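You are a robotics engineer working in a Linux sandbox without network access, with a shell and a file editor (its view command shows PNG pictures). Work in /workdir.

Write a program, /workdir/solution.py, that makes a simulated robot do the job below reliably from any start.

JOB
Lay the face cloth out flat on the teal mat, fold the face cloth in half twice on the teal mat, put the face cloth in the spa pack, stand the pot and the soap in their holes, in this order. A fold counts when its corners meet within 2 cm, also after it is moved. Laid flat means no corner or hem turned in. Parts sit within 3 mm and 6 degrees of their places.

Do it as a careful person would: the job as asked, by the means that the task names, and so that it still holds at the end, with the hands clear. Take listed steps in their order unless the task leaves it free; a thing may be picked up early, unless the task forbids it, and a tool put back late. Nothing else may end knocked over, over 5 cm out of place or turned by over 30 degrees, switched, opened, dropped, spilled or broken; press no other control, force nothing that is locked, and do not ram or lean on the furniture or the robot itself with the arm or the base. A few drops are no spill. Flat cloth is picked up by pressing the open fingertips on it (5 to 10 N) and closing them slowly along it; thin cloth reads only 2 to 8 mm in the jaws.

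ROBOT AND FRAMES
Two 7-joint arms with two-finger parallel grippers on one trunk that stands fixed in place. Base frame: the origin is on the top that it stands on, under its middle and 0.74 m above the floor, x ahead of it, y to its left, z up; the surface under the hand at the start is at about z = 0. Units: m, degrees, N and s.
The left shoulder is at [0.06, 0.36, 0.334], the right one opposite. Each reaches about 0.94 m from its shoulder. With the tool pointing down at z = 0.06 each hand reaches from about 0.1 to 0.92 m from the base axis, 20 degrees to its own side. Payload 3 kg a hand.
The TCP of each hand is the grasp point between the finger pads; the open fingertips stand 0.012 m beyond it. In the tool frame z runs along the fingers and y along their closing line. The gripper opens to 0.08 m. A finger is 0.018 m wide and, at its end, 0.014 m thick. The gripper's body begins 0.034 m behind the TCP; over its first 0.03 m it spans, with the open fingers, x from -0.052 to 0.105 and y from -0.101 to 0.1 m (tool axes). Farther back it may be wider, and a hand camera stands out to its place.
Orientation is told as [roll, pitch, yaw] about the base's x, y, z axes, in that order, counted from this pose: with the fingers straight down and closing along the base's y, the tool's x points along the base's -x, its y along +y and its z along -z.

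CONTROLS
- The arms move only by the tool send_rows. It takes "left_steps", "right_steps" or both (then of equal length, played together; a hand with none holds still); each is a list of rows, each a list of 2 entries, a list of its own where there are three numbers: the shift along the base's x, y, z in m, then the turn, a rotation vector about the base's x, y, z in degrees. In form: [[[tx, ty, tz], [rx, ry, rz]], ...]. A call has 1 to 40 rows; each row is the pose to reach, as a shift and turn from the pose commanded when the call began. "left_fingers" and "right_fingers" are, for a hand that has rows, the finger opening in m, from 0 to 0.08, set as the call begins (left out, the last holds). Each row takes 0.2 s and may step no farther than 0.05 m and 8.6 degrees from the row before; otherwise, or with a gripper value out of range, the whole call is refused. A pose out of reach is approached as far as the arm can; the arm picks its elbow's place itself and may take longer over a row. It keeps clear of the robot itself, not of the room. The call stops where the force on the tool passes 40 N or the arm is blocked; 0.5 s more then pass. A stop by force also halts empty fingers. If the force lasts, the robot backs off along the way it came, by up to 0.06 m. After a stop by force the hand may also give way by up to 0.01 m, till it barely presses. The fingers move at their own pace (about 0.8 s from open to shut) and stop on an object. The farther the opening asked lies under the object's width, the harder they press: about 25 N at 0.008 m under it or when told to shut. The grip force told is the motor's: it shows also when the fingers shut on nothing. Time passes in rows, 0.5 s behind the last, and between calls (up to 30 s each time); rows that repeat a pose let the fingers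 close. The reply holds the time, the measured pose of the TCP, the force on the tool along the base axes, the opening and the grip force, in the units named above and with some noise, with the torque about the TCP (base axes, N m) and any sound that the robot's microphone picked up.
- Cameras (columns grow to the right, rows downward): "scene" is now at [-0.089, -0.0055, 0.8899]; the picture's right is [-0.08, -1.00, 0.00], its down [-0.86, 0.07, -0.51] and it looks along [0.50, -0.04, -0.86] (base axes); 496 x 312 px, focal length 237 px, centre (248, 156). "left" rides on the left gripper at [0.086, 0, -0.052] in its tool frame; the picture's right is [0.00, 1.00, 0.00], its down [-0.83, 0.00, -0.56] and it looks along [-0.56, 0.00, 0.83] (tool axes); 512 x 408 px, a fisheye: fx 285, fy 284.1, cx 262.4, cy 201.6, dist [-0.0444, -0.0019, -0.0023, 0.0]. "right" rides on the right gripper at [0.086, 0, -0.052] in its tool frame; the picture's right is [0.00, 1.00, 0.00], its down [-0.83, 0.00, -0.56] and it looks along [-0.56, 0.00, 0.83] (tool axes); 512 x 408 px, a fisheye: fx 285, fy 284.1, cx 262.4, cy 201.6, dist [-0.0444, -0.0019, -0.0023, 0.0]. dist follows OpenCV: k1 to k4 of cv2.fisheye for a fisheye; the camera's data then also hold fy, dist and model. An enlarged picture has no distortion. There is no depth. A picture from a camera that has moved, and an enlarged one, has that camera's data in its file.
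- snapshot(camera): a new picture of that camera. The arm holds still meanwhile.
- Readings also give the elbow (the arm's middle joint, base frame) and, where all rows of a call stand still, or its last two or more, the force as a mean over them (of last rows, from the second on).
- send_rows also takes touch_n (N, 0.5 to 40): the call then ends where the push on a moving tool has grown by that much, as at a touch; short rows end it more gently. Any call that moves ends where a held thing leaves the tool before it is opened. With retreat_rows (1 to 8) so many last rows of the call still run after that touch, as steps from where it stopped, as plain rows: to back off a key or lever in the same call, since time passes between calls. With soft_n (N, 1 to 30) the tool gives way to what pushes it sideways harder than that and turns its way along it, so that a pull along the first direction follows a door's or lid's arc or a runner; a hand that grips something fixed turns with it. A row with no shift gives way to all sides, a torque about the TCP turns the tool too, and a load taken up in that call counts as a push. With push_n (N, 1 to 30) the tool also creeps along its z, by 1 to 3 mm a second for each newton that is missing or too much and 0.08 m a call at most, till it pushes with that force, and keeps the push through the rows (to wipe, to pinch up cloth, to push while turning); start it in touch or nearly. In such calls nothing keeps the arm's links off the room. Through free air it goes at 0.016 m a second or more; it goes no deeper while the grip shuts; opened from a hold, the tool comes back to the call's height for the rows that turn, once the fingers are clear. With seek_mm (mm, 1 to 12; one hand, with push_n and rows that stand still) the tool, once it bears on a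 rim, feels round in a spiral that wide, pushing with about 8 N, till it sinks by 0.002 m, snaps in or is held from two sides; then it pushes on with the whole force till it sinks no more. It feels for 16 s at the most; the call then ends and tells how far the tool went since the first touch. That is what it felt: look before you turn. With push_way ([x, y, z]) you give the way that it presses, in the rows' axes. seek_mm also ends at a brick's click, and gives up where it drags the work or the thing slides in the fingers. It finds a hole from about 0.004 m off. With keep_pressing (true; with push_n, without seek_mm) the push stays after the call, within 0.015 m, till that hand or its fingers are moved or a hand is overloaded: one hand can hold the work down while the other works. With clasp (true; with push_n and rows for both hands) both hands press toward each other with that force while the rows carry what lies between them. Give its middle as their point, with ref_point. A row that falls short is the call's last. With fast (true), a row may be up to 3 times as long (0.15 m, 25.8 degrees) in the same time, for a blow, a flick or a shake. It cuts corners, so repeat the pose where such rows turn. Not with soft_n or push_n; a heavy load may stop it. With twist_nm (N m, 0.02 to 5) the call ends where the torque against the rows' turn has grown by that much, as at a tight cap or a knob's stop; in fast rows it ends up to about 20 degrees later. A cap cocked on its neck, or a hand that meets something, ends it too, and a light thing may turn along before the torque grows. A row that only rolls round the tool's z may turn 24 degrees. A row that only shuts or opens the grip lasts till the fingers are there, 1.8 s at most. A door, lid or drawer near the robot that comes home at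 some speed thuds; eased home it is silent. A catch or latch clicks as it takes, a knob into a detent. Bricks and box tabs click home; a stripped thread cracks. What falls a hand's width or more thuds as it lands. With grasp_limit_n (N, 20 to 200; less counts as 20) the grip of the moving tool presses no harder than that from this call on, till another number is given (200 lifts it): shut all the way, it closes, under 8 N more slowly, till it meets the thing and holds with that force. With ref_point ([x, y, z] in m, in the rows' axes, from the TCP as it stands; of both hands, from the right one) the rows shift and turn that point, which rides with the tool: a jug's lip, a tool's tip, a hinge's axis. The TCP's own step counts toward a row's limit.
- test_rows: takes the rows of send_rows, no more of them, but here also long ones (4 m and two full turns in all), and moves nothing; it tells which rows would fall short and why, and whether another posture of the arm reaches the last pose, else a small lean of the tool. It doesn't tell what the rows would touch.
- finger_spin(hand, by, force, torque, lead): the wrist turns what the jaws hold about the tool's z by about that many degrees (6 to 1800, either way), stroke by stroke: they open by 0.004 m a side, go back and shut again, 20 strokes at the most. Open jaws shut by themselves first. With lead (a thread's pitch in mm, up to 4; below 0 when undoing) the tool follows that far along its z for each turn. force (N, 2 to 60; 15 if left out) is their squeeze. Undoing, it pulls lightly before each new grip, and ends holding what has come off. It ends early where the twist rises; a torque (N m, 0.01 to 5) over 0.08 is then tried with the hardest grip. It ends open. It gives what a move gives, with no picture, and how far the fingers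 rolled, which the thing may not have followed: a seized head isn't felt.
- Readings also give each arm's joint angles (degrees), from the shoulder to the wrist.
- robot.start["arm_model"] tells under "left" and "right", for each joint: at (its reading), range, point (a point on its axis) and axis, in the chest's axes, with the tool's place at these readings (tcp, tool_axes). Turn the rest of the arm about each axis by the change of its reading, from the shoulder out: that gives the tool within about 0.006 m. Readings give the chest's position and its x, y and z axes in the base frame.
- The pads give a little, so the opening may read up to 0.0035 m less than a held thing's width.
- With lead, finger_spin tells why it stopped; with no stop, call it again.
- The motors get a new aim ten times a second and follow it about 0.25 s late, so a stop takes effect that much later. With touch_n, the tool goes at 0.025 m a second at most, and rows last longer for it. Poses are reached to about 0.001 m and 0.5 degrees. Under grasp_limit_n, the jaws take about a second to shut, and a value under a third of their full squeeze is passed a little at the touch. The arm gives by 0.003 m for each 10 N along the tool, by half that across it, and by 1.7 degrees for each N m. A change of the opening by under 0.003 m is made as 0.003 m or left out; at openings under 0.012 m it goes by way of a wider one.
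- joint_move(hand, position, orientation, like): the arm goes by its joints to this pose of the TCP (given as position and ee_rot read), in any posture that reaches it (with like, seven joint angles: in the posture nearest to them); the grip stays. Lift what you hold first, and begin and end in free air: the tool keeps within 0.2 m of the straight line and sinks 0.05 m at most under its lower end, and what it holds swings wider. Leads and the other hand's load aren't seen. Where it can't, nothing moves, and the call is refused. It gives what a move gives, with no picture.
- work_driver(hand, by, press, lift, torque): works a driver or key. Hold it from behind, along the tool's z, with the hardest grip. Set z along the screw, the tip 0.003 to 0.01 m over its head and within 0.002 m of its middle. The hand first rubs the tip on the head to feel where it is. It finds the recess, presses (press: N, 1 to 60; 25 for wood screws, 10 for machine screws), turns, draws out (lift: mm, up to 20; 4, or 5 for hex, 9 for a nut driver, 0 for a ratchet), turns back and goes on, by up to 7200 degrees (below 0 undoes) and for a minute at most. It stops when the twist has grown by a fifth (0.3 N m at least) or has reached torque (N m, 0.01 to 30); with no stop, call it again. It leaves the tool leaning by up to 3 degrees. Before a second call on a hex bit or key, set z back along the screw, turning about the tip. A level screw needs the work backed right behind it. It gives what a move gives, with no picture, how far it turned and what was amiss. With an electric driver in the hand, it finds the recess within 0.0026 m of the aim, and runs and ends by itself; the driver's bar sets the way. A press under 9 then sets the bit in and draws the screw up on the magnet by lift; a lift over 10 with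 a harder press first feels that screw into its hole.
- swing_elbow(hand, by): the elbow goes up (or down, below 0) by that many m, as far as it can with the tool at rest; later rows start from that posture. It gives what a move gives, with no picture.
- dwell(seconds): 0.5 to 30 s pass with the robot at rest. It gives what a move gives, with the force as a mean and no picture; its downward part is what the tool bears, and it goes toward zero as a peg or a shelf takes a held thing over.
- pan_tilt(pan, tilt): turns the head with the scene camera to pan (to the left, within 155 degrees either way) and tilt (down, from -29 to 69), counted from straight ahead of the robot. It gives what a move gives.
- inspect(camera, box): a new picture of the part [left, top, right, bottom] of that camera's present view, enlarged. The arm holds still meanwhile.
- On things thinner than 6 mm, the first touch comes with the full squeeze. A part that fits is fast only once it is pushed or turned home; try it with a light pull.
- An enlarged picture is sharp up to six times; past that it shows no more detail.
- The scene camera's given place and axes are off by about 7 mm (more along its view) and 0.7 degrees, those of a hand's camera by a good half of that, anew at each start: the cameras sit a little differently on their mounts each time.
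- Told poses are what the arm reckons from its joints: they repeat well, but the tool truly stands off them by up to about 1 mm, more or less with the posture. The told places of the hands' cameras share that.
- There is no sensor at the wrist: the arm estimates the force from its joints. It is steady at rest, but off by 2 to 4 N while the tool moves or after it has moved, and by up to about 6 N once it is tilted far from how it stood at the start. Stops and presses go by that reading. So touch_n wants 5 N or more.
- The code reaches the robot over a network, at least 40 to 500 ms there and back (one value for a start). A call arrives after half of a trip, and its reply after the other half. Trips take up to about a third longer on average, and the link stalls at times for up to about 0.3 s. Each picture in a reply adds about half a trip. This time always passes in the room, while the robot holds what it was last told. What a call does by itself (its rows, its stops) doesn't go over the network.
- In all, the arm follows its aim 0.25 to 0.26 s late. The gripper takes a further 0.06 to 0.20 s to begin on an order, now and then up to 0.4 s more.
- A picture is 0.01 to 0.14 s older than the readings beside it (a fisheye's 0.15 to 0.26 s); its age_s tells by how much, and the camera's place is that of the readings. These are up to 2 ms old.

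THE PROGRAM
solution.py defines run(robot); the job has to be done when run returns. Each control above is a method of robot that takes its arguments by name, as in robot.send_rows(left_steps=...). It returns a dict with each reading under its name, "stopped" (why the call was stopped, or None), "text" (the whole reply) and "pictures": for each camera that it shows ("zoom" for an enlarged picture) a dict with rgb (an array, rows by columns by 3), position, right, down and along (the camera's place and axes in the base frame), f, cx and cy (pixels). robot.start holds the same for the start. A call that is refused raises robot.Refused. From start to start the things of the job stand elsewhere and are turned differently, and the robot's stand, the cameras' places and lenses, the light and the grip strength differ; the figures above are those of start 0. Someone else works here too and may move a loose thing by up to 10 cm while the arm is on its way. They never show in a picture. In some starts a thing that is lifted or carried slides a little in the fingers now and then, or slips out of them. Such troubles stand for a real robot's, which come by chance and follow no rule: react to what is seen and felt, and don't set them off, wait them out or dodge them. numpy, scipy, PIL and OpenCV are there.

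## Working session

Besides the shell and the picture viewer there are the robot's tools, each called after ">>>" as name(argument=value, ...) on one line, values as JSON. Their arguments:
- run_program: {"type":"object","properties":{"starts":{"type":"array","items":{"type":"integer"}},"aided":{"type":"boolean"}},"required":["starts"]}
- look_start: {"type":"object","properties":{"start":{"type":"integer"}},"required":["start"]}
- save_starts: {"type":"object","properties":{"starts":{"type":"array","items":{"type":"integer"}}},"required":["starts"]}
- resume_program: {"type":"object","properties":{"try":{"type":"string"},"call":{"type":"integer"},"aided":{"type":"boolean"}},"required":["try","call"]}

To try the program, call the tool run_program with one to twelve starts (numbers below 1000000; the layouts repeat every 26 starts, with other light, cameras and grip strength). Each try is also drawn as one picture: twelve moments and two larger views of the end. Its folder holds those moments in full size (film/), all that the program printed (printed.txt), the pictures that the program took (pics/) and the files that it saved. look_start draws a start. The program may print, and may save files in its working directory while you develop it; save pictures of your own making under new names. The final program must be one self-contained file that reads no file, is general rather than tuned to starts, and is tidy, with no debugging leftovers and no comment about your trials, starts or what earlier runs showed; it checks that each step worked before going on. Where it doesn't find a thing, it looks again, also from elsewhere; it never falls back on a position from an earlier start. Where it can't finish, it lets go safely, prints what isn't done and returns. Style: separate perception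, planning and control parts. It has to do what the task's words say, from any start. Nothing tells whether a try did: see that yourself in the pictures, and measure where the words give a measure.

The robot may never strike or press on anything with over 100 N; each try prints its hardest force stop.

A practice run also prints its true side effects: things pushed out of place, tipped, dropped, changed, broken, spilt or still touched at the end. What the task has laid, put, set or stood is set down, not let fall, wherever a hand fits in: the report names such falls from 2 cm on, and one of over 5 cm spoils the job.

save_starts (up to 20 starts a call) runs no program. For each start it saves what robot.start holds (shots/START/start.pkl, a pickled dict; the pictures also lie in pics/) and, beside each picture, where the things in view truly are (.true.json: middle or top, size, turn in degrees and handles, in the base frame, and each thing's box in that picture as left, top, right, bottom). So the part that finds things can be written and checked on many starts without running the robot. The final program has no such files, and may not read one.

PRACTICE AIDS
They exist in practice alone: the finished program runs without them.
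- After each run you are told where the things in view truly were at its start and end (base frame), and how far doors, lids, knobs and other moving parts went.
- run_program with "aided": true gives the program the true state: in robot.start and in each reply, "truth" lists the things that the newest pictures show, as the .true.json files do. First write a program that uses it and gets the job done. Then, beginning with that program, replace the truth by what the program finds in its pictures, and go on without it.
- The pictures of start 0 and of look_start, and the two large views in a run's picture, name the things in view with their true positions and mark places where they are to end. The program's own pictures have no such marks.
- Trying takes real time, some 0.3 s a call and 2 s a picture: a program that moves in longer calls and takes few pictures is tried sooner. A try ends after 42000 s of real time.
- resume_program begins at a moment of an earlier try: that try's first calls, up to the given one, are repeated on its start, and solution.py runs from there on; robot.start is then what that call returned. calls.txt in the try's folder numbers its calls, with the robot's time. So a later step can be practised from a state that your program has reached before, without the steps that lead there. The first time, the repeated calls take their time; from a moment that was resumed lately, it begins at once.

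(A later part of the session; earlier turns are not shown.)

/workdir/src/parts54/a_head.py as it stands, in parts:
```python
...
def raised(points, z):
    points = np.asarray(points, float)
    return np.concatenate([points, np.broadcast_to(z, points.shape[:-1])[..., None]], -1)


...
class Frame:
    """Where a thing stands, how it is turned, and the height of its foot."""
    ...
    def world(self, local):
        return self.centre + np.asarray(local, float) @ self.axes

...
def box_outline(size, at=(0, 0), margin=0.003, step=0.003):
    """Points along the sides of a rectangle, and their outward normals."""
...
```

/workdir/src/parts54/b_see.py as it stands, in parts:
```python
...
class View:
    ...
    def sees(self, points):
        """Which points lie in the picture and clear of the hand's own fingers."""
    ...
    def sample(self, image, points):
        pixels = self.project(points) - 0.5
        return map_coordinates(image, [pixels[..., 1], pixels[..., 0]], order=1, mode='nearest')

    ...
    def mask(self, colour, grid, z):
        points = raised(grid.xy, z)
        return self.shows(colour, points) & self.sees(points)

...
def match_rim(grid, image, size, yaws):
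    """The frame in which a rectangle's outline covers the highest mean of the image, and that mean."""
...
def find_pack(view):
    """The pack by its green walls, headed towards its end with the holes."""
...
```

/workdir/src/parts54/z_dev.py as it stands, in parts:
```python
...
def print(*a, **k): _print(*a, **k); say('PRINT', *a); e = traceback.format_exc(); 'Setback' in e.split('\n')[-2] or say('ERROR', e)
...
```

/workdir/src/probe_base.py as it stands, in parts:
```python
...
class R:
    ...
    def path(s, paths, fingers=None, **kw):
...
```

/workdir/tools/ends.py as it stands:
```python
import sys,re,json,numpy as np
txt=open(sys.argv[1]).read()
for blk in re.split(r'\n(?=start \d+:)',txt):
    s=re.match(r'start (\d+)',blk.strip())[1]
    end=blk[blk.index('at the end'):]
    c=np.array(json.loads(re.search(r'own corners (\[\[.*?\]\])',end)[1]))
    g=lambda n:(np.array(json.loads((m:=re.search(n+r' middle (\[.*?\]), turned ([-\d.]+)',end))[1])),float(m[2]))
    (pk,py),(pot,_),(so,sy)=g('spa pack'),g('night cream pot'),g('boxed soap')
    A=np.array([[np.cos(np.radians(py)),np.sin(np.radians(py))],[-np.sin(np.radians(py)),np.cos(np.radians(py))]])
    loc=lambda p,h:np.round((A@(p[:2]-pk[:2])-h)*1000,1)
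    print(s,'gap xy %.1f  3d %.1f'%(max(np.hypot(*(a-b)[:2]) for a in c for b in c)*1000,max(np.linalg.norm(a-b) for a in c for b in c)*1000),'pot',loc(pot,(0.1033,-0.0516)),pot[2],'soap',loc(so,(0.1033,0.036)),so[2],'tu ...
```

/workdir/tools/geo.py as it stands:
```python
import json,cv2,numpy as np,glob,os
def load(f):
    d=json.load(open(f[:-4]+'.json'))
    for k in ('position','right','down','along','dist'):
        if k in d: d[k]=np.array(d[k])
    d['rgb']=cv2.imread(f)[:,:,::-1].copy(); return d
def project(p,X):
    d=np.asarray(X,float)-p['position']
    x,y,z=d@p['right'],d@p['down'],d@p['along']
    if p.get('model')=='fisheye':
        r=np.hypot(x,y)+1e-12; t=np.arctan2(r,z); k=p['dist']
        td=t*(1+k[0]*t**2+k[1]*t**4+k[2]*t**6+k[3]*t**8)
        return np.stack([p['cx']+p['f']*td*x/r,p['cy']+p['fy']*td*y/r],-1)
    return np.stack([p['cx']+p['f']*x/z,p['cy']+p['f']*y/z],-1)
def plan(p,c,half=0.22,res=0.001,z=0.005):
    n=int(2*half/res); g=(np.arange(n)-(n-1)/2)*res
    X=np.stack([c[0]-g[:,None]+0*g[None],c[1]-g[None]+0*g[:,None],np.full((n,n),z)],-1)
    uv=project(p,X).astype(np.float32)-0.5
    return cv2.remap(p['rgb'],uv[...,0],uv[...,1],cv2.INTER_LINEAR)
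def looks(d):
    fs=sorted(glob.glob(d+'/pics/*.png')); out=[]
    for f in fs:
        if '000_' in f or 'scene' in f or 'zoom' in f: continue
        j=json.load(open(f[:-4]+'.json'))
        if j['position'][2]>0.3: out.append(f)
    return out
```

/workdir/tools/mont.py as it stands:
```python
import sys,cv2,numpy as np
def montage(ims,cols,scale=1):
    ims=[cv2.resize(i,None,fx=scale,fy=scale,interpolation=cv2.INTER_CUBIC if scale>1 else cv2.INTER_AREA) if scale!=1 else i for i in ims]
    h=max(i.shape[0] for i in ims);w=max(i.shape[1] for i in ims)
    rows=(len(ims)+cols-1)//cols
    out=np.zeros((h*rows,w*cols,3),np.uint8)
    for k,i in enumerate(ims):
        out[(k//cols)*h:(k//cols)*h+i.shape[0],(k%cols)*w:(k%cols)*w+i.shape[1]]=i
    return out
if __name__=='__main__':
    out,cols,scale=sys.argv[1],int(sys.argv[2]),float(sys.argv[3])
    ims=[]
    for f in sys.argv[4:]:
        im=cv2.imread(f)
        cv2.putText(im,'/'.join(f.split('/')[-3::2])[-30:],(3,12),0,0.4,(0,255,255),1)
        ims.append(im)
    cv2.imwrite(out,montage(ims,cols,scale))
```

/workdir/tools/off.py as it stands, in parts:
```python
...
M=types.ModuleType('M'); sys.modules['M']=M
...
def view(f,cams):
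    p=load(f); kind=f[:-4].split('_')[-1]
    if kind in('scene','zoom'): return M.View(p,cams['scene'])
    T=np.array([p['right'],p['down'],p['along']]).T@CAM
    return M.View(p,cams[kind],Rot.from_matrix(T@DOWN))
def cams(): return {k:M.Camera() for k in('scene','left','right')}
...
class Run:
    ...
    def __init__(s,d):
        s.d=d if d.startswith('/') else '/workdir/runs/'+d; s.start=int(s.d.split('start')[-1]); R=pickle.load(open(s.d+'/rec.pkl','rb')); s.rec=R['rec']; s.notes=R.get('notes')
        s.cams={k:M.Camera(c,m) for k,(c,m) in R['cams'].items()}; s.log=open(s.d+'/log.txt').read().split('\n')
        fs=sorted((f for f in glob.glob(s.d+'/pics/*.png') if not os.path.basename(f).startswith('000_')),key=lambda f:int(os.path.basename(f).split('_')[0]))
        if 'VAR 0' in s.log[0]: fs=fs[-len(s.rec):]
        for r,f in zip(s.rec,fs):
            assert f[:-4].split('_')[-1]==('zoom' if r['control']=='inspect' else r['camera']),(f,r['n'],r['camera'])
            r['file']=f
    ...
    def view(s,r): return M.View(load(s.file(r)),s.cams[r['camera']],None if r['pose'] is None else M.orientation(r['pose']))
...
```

>>> run_program(starts=[1001,1003,1005,1007,1009,1011,1013,1014,1016,1018,1020,1023])

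```text
start 1001: the program ran to its end; ended at 1632 s after 892 calls; force stops 0; side effects: none; picture: runs/055_start1001/film.png
truly, at the start (base frame, m): face cloth middle [0.343, -0.267, 0.018], its own corners [[0.256, -0.367, 0.016], [0.444, -0.344, 0.007], [0.435, -0.193, 0.007], [0.235, -0.189, 0.011]], 40% lying open; teal mat top [0.5, -0.01, 0.0], turned 90.0 degrees; spa pack top [0.567, 0.307, 0.004], turned 90.0 degrees; spa pack middle [0.567, 0.345, 0.018], turned 90.0 degrees; night cream pot middle [0.409, 0.253, 0.016], turned 69.0 degrees; boxed soap middle [0.332, 0.354, 0.014], turned -140.0 degrees
truly, at the end (base frame, m): face cloth middle [0.552, 0.297, 0.019], its own corners [[0.604, 0.386, 0.014], [0.594, 0.373, 0.007], [0.597, 0.382, 0.025], [0.611, 0.38, 0.022]], 25% lying open; teal mat top [0.5, -0.01, 0.0], turned 90.0 degrees; spa pack top [0.567, 0.307, 0.004], turned 90.0 degrees; spa pack middle [0.567, 0.345, 0.018], turned 90.0 degrees; night cream pot middle [0.619, 0.448, 0.024], turned -70.0 degrees; boxed soap middle [0.532, 0.449, 0.022], turned -90.0 degrees; face cloth tray middle [0.346, -0.266, 0.02], turned 98.0 degrees

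start 1003: the program ran to its end; ended at 63 s after 38 calls; force stops 0; side effects: none; picture: runs/055_start1003/film.png
truly, at the start (base frame, m): face cloth middle [0.469, -0.224, 0.018], its own corners [[0.391, -0.331, 0.016], [0.576, -0.291, 0.007], [0.554, -0.142, 0.007], [0.354, -0.156, 0.011]], 40% lying open; teal mat top [0.5, -0.01, 0.0], turned 90.0 degrees; spa pack top [0.566, 0.303, 0.004], turned 92.0 degrees; spa pack middle [0.565, 0.341, 0.018], turned 92.0 degrees; night cream pot middle [0.379, 0.284, 0.016], turned 67.0 degrees; boxed soap middle [0.357, 0.349, 0.014], turned 98.0 degrees; face cloth tray middle [0.469, -0.223, 0.02], turned 102.0 degrees
truly, at the end (base frame, m): face cloth middle [0.469, -0.224, 0.018], its own corners [[0.391, -0.331, 0.016], [0.576, -0.291, 0.007], [0.554, -0.142, 0.007], [0.354, -0.156, 0.011]], 40% lying open; teal mat top [0.5, -0.01, 0.0], turned 90.0 degrees; spa pack top [0.566, 0.303, 0.004], turned 92.0 degrees; spa pack middle [0.565, 0.341, 0.018], turned 92.0 degrees; night cream pot middle [0.379, 0.284, 0.016], turned 67.0 degrees; boxed soap middle [0.357, 0.349, 0.014], turned 98.0 degrees; face cloth tray middle [0.469, -0.223, 0.02], turned 102.0 degrees
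Not done: lay out, fold and stow the cloth (the pack is nowhere to be seen)
Not done: stand the pot in its hole
Not done: stand the soap in its hole

start 1005: the program ran to its end; ended at 935 s after 575 calls; force stops 0; side effects: none; picture: runs/055_start1005/film.png
truly, at the start (base frame, m): face cloth middle [0.374, -0.263, 0.018], its own corners [[0.283, -0.358, 0.016], [0.472, -0.344, 0.007], [0.469, -0.192, 0.007], [0.269, -0.18, 0.011]], 40% lying open; teal mat top [0.5, -0.01, 0.0], turned 90.0 degrees; spa pack top [0.569, 0.3, 0.004], turned 88.0 degrees; spa pack middle [0.571, 0.338, 0.018], turned 88.0 degrees; night cream pot middle [0.417, 0.261, 0.016], turned 91.0 degrees; boxed soap middle [0.335, 0.376, 0.014], turned 8.0 degrees; face cloth tray middle [0.375, -0.262, 0.02], turned 94.0 degrees
truly, at the end (base frame, m): face cloth middle [0.561, 0.309, 0.019], its own corners [[0.61, 0.221, 0.014], [0.605, 0.229, 0.007], [0.604, 0.222, 0.025], [0.62, 0.225, 0.015]], 27% lying open; teal mat top [0.5, -0.01, 0.0], turned 90.0 degrees; spa pack top [0.566, 0.307, 0.004], turned 87.0 degrees; spa pack middle [0.568, 0.345, 0.018], turned 87.0 degrees; night cream pot middle [0.625, 0.445, 0.024], turned 53.0 degrees; boxed soap middle [0.537, 0.449, 0.022], turned 87.0 degrees; face cloth tray middle [0.376, -0.259, 0.02], turned 94.0 degrees

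start 1007: the program ran to its end; ended at 860 s after 513 calls; force stops 0; side effects: none; picture: runs/055_start1007/film.png
truly, at the start (base frame, m): face cloth middle [0.291, -0.233, 0.018], its own corners [[0.16, -0.25, 0.016], [0.316, -0.358, 0.007], [0.409, -0.238, 0.007], [0.261, -0.103, 0.011]], 40% lying open; teal mat top [0.5, -0.01, 0.0], turned 90.0 degrees; spa pack top [0.564, 0.304, 0.004], turned 83.0 degrees; spa pack middle [0.569, 0.342, 0.018], turned 83.0 degrees; night cream pot middle [0.387, 0.269, 0.016], turned 81.0 degrees; boxed soap middle [0.374, 0.359, 0.014], turned -114.0 degrees
truly, at the end (base frame, m): face cloth middle [0.543, 0.304, 0.02], its own corners [[0.589, 0.392, 0.013], [0.586, 0.38, 0.007], [0.584, 0.39, 0.024], [0.601, 0.385, 0.016]], 25% lying open; teal mat top [0.5, -0.01, 0.0], turned 90.0 degrees; spa pack top [0.564, 0.304, 0.004], turned 83.0 degrees; spa pack middle [0.569, 0.342, 0.018], turned 83.0 degrees; night cream pot middle [0.634, 0.438, 0.024], turned 80.0 degrees; boxed soap middle [0.547, 0.449, 0.022], turned -97.0 degrees; face cloth tray middle [0.323, -0.248, 0.02], turned 65.0 degrees

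start 1009: the program ran to its end; ended at 1633 s after 944 calls; force stops 0; side effects: none; picture: runs/055_start1009/film.png
truly, at the start (base frame, m): face cloth middle [0.474, -0.235, 0.018], its own corners [[0.447, -0.364, 0.016], [0.6, -0.252, 0.007], [0.517, -0.125, 0.007], [0.341, -0.221, 0.011]], 40% lying open; teal mat top [0.5, -0.01, 0.0], turned 90.0 degrees; spa pack top [0.55, 0.468, 0.004], turned -91.0 degrees; spa pack middle [0.55, 0.43, 0.018], turned -91.0 degrees; night cream pot middle [0.391, 0.3, 0.016], turned 91.0 degrees; boxed soap middle [0.33, 0.345, 0.014], turned -172.0 degrees; face cloth tray middle [0.474, -0.234, 0.02], turned 126.0 degrees
truly, at the end (base frame, m): face cloth middle [0.543, 0.463, 0.02], its own corners [[0.609, 0.542, 0.008], [0.611, 0.539, 0.017], [0.598, 0.539, 0.023], [0.605, 0.531, 0.007]], 24% lying open; teal mat top [0.5, -0.01, 0.0], turned 90.0 degrees; spa pack top [0.55, 0.468, 0.004], turned -91.0 degrees; spa pack middle [0.55, 0.43, 0.018], turned -91.0 degrees; night cream pot middle [0.497, 0.328, 0.024], turned 52.0 degrees; boxed soap middle [0.583, 0.326, 0.022], turned 89.0 degrees; face cloth tray middle [0.467, -0.235, 0.02], turned 126.0 degrees

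start 1011: the program ran to its end; ended at 939 s after 483 calls; force stops 0; side effects: none; picture: runs/055_start1011/film.png
truly, at the start (base frame, m): face cloth middle [0.291, -0.254, 0.018], its own corners [[0.206, -0.355, 0.016], [0.393, -0.329, 0.007], [0.381, -0.178, 0.007], [0.181, -0.178, 0.011]], 39% lying open; teal mat top [0.5, -0.01, 0.0], turned 90.0 degrees; spa pack top [0.548, 0.307, 0.004], turned 91.0 degrees; spa pack middle [0.547, 0.345, 0.018], turned 91.0 degrees; night cream pot middle [0.374, 0.244, 0.016], turned 83.0 degrees; boxed soap middle [0.328, 0.358, 0.014], turned -144.0 degrees; face cloth tray middle [0.291, -0.253, 0.02], turned 98.0 degrees
truly, at the end (base frame, m): face cloth middle [0.533, 0.305, 0.018], its own corners [[0.582, 0.211, 0.007], [0.584, 0.225, 0.007], [0.578, 0.223, 0.024], [0.589, 0.222, 0.019]], 27% lying open; teal mat top [0.5, -0.01, 0.0], turned 90.0 degrees; spa pack top [0.548, 0.307, 0.004], turned 91.0 degrees; spa pack middle [0.547, 0.345, 0.018], turned 91.0 degrees; night cream pot middle [0.596, 0.451, 0.024], turned 81.0 degrees; boxed soap middle [0.509, 0.447, 0.022], turned -89.0 degrees

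start 1013: the program ran to its end; ended at 639 s after 383 calls; force stops 0; side effects: none; picture: runs/055_start1013/film.png
truly, at the start (base frame, m): face cloth middle [0.43, -0.318, 0.018], its own corners [[0.299, -0.326, 0.016], [0.448, -0.444, 0.007], [0.548, -0.33, 0.007], [0.409, -0.186, 0.011]], 40% lying open; teal mat top [0.5, -0.06, 0.0], turned 90.0 degrees; spa pack top [0.572, 0.254, 0.004], turned 83.0 degrees; spa pack middle [0.576, 0.292, 0.018], turned 83.0 degrees; night cream pot middle [0.381, 0.21, 0.016], turned 93.0 degrees; boxed soap middle [0.385, 0.316, 0.014], turned 83.0 degrees; face cloth tray middle [0.432, -0.317, 0.02], turned 52.0 degrees
truly, at the end (base frame, m): face cloth middle [0.572, 0.243, 0.018], its own corners [[0.647, 0.32, 0.009], [0.65, 0.312, 0.018], [0.636, 0.314, 0.025], [0.646, 0.306, 0.008]], 26% lying open; teal mat top [0.5, -0.06, 0.0], turned 90.0 degrees; spa pack top [0.572, 0.254, 0.004], turned 83.0 degrees; spa pack middle [0.577, 0.291, 0.018], turned 83.0 degrees; night cream pot middle [0.64, 0.387, 0.024], turned 95.0 degrees; boxed soap middle [0.554, 0.398, 0.022], turned 84.0 degrees; face cloth tray middle [0.438, -0.318, 0.02], turned 52.0 degrees

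start 1014: the program ran to its end; ended at 2422 s after 1327 calls; force stops 0; side effects: none; picture: runs/055_start1014/film.png
truly, at the start (base frame, m): face cloth middle [0.298, -0.378, 0.018], its own corners [[0.174, -0.421, 0.016], [0.349, -0.494, 0.007], [0.415, -0.358, 0.007], [0.242, -0.256, 0.011]], 40% lying open; teal mat top [0.5, -0.11, 0.0], turned 90.0 degrees; spa pack top [0.576, 0.206, 0.004], turned 85.0 degrees; spa pack middle [0.579, 0.244, 0.018], turned 85.0 degrees; night cream pot middle [0.403, 0.186, 0.016], turned 102.0 degrees; boxed soap middle [0.375, 0.302, 0.014], turned 14.0 degrees; face cloth tray middle [0.3, -0.377, 0.02], turned 67.0 degrees
truly, at the end (base frame, m): face cloth middle [0.613, 0.323, 0.018], its own corners [[0.672, 0.237, 0.014], [0.681, 0.248, 0.018], [0.67, 0.25, 0.027], [0.671, 0.24, 0.007]], 26% lying open; teal mat top [0.5, -0.11, 0.0], turned 90.0 degrees; spa pack top [0.608, 0.319, 0.004], turned 89.0 degrees; spa pack middle [0.609, 0.357, 0.018], turned 89.0 degrees; night cream pot middle [0.663, 0.459, 0.024], turned 104.0 degrees; boxed soap middle [0.575, 0.461, 0.022], turned 89.0 degrees; face cloth tray middle [0.302, -0.377, 0.02], turned 68.0 degrees

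start 1016: the program ran to its end; ended at 450 s after 298 calls; force stops 0; side effects: none; picture: runs/055_start1016/film.png
truly, at the start (base frame, m): face cloth middle [0.415, -0.277, 0.018], its own corners [[0.288, -0.312, 0.016], [0.457, -0.397, 0.007], [0.533, -0.265, 0.007], [0.367, -0.152, 0.011]], 40% lying open; teal mat top [0.5, -0.06, 0.0], turned 90.0 degrees; spa pack top [0.545, 0.489, 0.004], turned -81.0 degrees; spa pack middle [0.551, 0.451, 0.018], turned -81.0 degrees; night cream pot middle [0.418, 0.243, 0.016], turned 101.0 degrees; boxed soap middle [0.347, 0.32, 0.014], turned -52.0 degrees; face cloth tray middle [0.416, -0.276, 0.02], turned 64.0 degrees
truly, at the end (base frame, m): face cloth middle [0.547, 0.492, 0.018], its own corners [[0.593, 0.589, 0.012], [0.602, 0.577, 0.019], [0.589, 0.573, 0.026], [0.595, 0.582, 0.007]], 27% lying open; teal mat top [0.5, -0.06, 0.0], turned 90.0 degrees; spa pack top [0.544, 0.495, 0.004], turned -80.0 degrees; spa pack middle [0.55, 0.457, 0.018], turned -80.0 degrees; night cream pot middle [0.516, 0.347, 0.024], turned 102.0 degrees; boxed soap middle [0.602, 0.363, 0.022], turned -80.0 degrees; face cloth tray middle [0.423, -0.277, 0.02], turned 63.0 degrees

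start 1018: the program ran to its end; ended at 493 s after 267 calls; force stops 0; side effects: none; picture: runs/055_start1018/film.png
truly, at the start (base frame, m): face cloth middle [0.322, -0.268, 0.018], its own corners [[0.191, -0.284, 0.016], [0.346, -0.393, 0.007], [0.441, -0.274, 0.007], [0.294, -0.138, 0.011]], 40% lying open; teal mat top [0.5, -0.01, 0.0], turned 90.0 degrees; spa pack top [0.575, 0.305, 0.004], turned 89.0 degrees; spa pack middle [0.576, 0.343, 0.018], turned 89.0 degrees; night cream pot middle [0.41, 0.258, 0.016], turned 104.0 degrees; boxed soap middle [0.379, 0.374, 0.014], turned -87.0 degrees; face cloth tray middle [0.324, -0.268, 0.02], turned 55.0 degrees
truly, at the end (base frame, m): face cloth middle [0.578, 0.297, 0.019], its own corners [[0.642, 0.383, 0.012], [0.645, 0.372, 0.022], [0.634, 0.372, 0.027], [0.64, 0.376, 0.007]], 26% lying open; teal mat top [0.5, -0.01, 0.0], turned 90.0 degrees; spa pack top [0.575, 0.304, 0.004], turned 89.0 degrees; spa pack middle [0.576, 0.342, 0.018], turned 89.0 degrees; night cream pot middle [0.63, 0.443, 0.024], turned 94.0 degrees; boxed soap middle [0.543, 0.445, 0.022], turned -91.0 degrees; face cloth tray middle [0.331, -0.269, 0.02], turned 55.0 degrees

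start 1020: the program ran to its end; ended at 1837 s after 889 calls; force stops 0; side effects: none; picture: runs/055_start1020/film.png
truly, at the start (base frame, m): face cloth middle [0.281, -0.318, 0.018], its own corners [[0.19, -0.414, 0.016], [0.379, -0.398, 0.007], [0.375, -0.247, 0.007], [0.175, -0.237, 0.011]], 40% lying open; teal mat top [0.5, -0.01, 0.0], turned 90.0 degrees; spa pack top [0.559, 0.308, 0.004], turned 80.0 degrees; spa pack middle [0.565, 0.345, 0.018], turned 80.0 degrees; night cream pot middle [0.371, 0.248, 0.016], turned 94.0 degrees; boxed soap middle [0.33, 0.356, 0.014], turned 54.0 degrees
truly, at the end (base frame, m): face cloth middle [0.546, 0.305, 0.019], its own corners [[0.618, 0.381, 0.01], [0.621, 0.371, 0.018], [0.614, 0.363, 0.026], [0.617, 0.369, 0.007]], 25% lying open; teal mat top [0.5, -0.01, 0.0], turned 90.0 degrees; spa pack top [0.56, 0.309, 0.004], turned 80.0 degrees; spa pack middle [0.566, 0.347, 0.018], turned 80.0 degrees; night cream pot middle [0.636, 0.439, 0.024], turned 93.0 degrees; boxed soap middle [0.549, 0.454, 0.022], turned 80.0 degrees; face cloth tray middle [0.281, -0.316, 0.02], turned 95.0 degrees

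start 1023: the program ran to its end; ended at 576 s after 353 calls; force stops 0; side effects: none; picture: runs/055_start1023/film.png
truly, at the start (base frame, m): face cloth middle [0.339, -0.248, 0.018], its own corners [[0.259, -0.352, 0.016], [0.445, -0.317, 0.007], [0.426, -0.167, 0.007], [0.226, -0.177, 0.011]], 40% lying open; teal mat top [0.5, -0.01, 0.0], turned 90.0 degrees; spa pack top [0.577, 0.302, 0.004], turned 93.0 degrees; spa pack middle [0.575, 0.34, 0.018], turned 93.0 degrees; night cream pot middle [0.405, 0.259, 0.016], turned 93.0 degrees; boxed soap middle [0.331, 0.392, 0.014], turned -48.0 degrees; face cloth tray middle [0.34, -0.246, 0.02], turned 101.0 degrees
truly, at the end (base frame, m): face cloth middle [0.582, 0.295, 0.018], its own corners [[0.644, 0.382, 0.008], [0.647, 0.376, 0.019], [0.635, 0.373, 0.024], [0.644, 0.366, 0.008]], 26% lying open; teal mat top [0.5, -0.01, 0.0], turned 90.0 degrees; spa pack top [0.58, 0.302, 0.004], turned 93.0 degrees; spa pack middle [0.578, 0.34, 0.018], turned 93.0 degrees; night cream pot middle [0.624, 0.446, 0.024], turned 93.0 degrees; boxed soap middle [0.537, 0.44, 0.022], turned -87.0 degrees; face cloth tray middle [0.34, -0.242, 0.02], turned 100.0 degrees
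```

```bash
cd /workdir; cat > tools/r55.txt <<'E'
start 1001: at the end its own corners [[0.604, 0.386, 0.014], [0.594, 0.373, 0.007], [0.597, 0.382, 0.025], [0.611, 0.38, 0.022]] spa pack middle [0.567, 0.345, 0.018], turned 90.0 degrees; night cream pot middle [0.619, 0.448, 0.024], turned -70.0 degrees; boxed soap middle [0.532, 0.449, 0.022], turned -90.0 degrees
start 1005: at the end its own corners [[0.61, 0.221, 0.014], [0.605, 0.229, 0.007], [0.604, 0.222, 0.025], [0.62, 0.225, 0.015]] spa pack middle [0.568, 0.345, 0.018], turned 87.0 degrees; night cream pot middle [0.625, 0.445, 0.024], turned 53.0 degrees; boxed soap middle [0.537, 0.449, 0.022], turned 87.0 degrees
start 1007: at the end its own corners [[0.589, 0.392, 0.013], [0.586, 0.38, 0.007], [0.584, 0.39, 0.024], [0.601, 0.385, 0.016]] spa pack middle [0.569, 0.342, 0.018], turned 83.0 degrees; night cream pot middle [0.634, 0.438, 0.024], turned 80.0 degrees; boxed soap middle [0.547, 0.449, 0.022], turned -97.0 degrees
start 1009: at the end its own corners [[0.609, 0.542, 0.008], [0.611, 0.539, 0.017], [0.598, 0.539, 0.023], [0.605, 0.531, 0.007]] spa pack middle [0.55, 0.43, 0.018], turned -91.0 degrees; night cream pot middle [0.497, 0.328, 0.024], turned 52.0 degrees; boxed soap middle [0.583, 0.326, 0.022], turned 89.0 degrees
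start 1011: at the end its own corners [[0.582, 0.211, 0.007], [0.584, 0.225, 0.007], [0.578, 0.223, 0.024], [0.589, 0.222, 0.019]] spa pack middle [0.547, 0.345, 0.018], turned 91.0 degrees; night cream pot middle [0.596, 0.451, 0.024], turned 81.0 degrees; boxed soap middle [0.509, 0.447, 0.022], turned -89.0 degrees
start 1013: at the end its own corners [[0.647, 0.32, 0.009], [0.65, 0.312, 0.018], [0.636, 0.314, 0.025], [0.646, 0.306, 0.008]] spa pack middle [0.577, 0.291, 0.018], turned 83.0 degrees; night cream pot middle [0.64, 0.387, 0.024], turned 95.0 degrees; boxed soap middle [0.554, 0.398, 0.022], turned 84.0 degrees
start 1014: at the end its own corners [[0.672, 0.237, 0.014], [0.681, 0.248, 0.018], [0.67, 0.25, 0.027], [0.671, 0.24, 0.007]] spa pack middle [0.609, 0.357, 0.018], turned 89.0 degrees; night cream pot middle [0.663, 0.459, 0.024], turned 104.0 degrees; boxed soap middle [0.575, 0.461, 0.022], turned 89.0 degrees
start 1016: at the end its own corners [[0.593, 0.589, 0.012], [0.602, 0.577, 0.019], [0.589, 0.573, 0.026], [0.595, 0.582, 0.007]] spa pack middle [0.55, 0.457, 0.018], turned -80.0 degrees; night cream pot middle [0.516, 0.347, 0.024], turned 102.0 degrees; boxed soap middle [0.602, 0.363, 0.022], turned -80.0 degrees
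start 1018: at the end its own corners [[0.642, 0.383, 0.012], [0.645, 0.372, 0.022], [0.634, 0.372, 0.027], [0.64, 0.376, 0.007]] spa pack middle [0.576, 0.342, 0.018], turned 89.0 degrees; night cream pot middle [0.63, 0.443, 0.024], turned 94.0 degrees; boxed soap middle [0.543, 0.445, 0.022], turned -91.0 degrees
start 1020: at the end its own corners [[0.618, 0.381, 0.01], [0.621, 0.371, 0.018], [0.614, 0.363, 0.026], [0.617, 0.369, 0.007]] spa pack middle [0.566, 0.347, 0.018], turned 80.0 degrees; night cream pot middle [0.636, 0.439, 0.024], turned 93.0 degrees; boxed soap middle [0.549, 0.454, 0.022], turned 80.0 degrees
start 1023: at the end its own corners [[0.644, 0.382, 0.008], [0.647, 0.376, 0.019], [0.635, 0.373, 0.024], [0.644, 0.366, 0.008]] spa pack middle [0.578, 0.34, 0.018], turned 93.0 degrees; night cream pot middle [0.624, 0.446, 0.024], turned 93.0 degrees; boxed soap middle [0.537, 0.44, 0.022], turned -87.0 degrees
E
python3 tools/ends.py tools/r55.txt; ls runs/055_start1003/pics | grep png | tr '\n' ' '; cd tools; python3 - <<'E'
from off import *
d='/workdir/runs/055_start1003'
fs=sorted((f for f in glob.glob(d+'/pics/*.png') if not os.path.basename(f).startswith('000_')),key=lambda f:int(os.path.basename(f).split('_')[0]))
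C=cams(); ims=[]
for f in fs:
    v=view(f,C); pk=M.find_pack(v)
    green=v.mask('green',M.TABLE,M.PACK_RIM-0.004).astype(np.float32)
    fr,score=M.match_rim(M.TABLE,cv2.GaussianBlur(green,(0,0),1.5),np.array(M.PACK)-0.005,range(0,180,3))
    T=M.Frame(np.array([0.565,0.341]),92); rim=M.raised(T.world(M.box_outline(np.array(M.PACK)-0.004)[0]),0.034)
    end=M.raised(T.world(np.array([(x,y) for x in (0.075,0.128) for y in np.linspace(-0.08,0.08,17)])),M.INSERT_TOP)
    print(os.path.basename(f),'cast',np.round(v.camera.cast,2),'score %.2f'%score,np.round(fr.centre,3),pk and np.round(pk.centre,3),'seen %.2f'%v.sees(rim).mean(),'rim r,b',np.round([np.median(v.sample(v.red,rim)),np.median(v.sample(v.blue,rim))],2),'insert',np.round([np.median(v.sample(v.red,end)),np.median(v.sample(v.blue,end))],2))
    im=cv2.imread(f); cv2.putText(im,os.path.basename(f),(5,20),0,0.6,(0,255,255),2); ims.append(cv2.resize(im,(480,380)))
cv2.imwrite('/tmp/a.png',montage(ims[7:],4))
E
```

```text
1001 gap xy 18.4  3d 23.7 pot [-0.3 -0.4] 0.024 soap [ 0.7 -1. ] 0.022 turn 0.0
1005 gap xy 16.3  3d 19.3 pot [-0.5 -0.1] 0.024 soap [-1.1  0.4] 0.022 turn 0.0
1007 gap xy 17.7  3d 19.8 pot [-0.1 -1.2] 0.024 soap [ 0.2 -1.1] 0.022 turn 0.0
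1009 gap xy 13.0  3d 19.2 pot [-0.4  0.4] 0.024 soap [ 0.1 -1.2] 0.022 turn 0.0
1011 gap xy 14.1  3d 21.2 pot [1.8 0.8] 0.024 soap [-0.7  0.2] 0.022 turn 0.0
1013 gap xy 14.1  3d 21.3 pot [-0.3  0.8] 0.024 soap [ 0.1 -0.1] 0.022 turn 1.0
1014 gap xy 14.2  3d 22.4 pot [-0.4 -0.6] 0.024 soap [ 0.1 -0.2] 0.022 turn 0.0
1016 gap xy 16.5  3d 21.9 pot [-0.9 -1. ] 0.024 soap [-1.7 -1.1] 0.022 turn 0.0
1018 gap xy 13.6  3d 21.3 pot [-1.4 -0.6] 0.024 soap [-0.9 -1.2] 0.022 turn 0.0
1020 gap xy 18.4  3d 24.4 pot [-0.5 -1.4] 0.024 soap [-0.9 -0.7] 0.022 turn 0.0
1023 gap xy 16.0  3d 20.4 pot [0.1 0.1] 0.024 soap [-1.3 -0.3] 0.022 turn 0.0
000_left.png 000_right.png 000_scene.png 001_scene.png 004_left.png 005_right.png 009_left.png 010_right.png 014_left.png 015_right.png 016_scene.png 022_left.png 026_scene.png 029_left.png 033_left.png 037_left.png 041_left.png 046_right.png 001_scene.png cast [ 0.09 -0.09] score 0.66 [0.542 0.332] [0.542 0.332] seen 1.00 rim r,b [-0.03 -0.01] insert [-0.25  0.  ]
004_left.png cast [-0.13 -0.12] score 0.04 [0.52  0.492] None seen 1.00 rim r,b [ 0.2  -0.17] insert [ 0.03 -0.02]
005_right.png cast [ 0.05 -0.13] score 0.39 [0.562 0.32 ] None seen 0.40 rim r,b [-0.1  -0.16] insert [-0.04  0.05]
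009_left.png cast [-0.13 -0.12] score 0.00 [ 0.12 -0.62] None seen 0.37 rim r,b [ 0.12 -0.23] insert [ 0.15 -0.03]
010_right.png cast [ 0.05 -0.13] score 0.00 [ 0.12 -0.62] None seen 0.00 rim r,b [-0.07 -0.07] insert [-0.18  0.03]
014_left.png cast [-0.13 -0.12] score 0.04 [0.486 0.288] None seen 0.50 rim r,b [ 0.17 -0.15] insert [ 0.03 -0.01]
015_right.png cast [ 0.05 -0.13] score 0.40 [0.564 0.308] None seen 0.35 rim r,b [-0.02  0.  ] insert [-0.    0.04]
016_scene.png cast [ 0.09 -0.09] score 0.63 [0.54  0.332] [0.54  0.332] seen 1.00 rim r,b [-0.03 -0.01] insert [-0.24  0.01]
022_left.png cast [-0.13 -0.12] score 0.11 [0.604 0.374] None seen 1.00 rim r,b [ 0.11 -0.26] insert [-0.01 -0.03]
026_scene.png cast [ 0.09 -0.09] score 0.58 [0.54  0.332] [0.54  0.332] seen 1.00 rim r,b [-0.02 -0.01] insert [-0.24  0.01]
029_left.png cast [-0.13 -0.12] score 0.11 [0.604 0.374] None seen 1.00 rim r,b [ 0.11 -0.26] insert [-0.01 -0.03]
033_left.png cast [-0.13 -0.12] score 0.00 [0.56 0.57] None seen 0.55 rim r,b [ 0.19 -0.15] insert [ 0.03 -0.01]
037_left.png cast [-0.13 -0.12] score 0.02 [0.598 0.37 ] None seen 1.00 rim r,b [ 0.13 -0.24] insert [ 0.02 -0.01]
041_left.png cast [-0.13 -0.12] score 0.03 [0.556 0.246] None seen 0.91 rim r,b [ 0.17 -0.19] insert [ 0.04 -0.03]
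046_right.png cast [ 0.05 -0.13] score 0.11 [0.588 0.076] None seen 0.00 rim r,b [-0.16 -0.35] insert [-0.26 -0.47]
```

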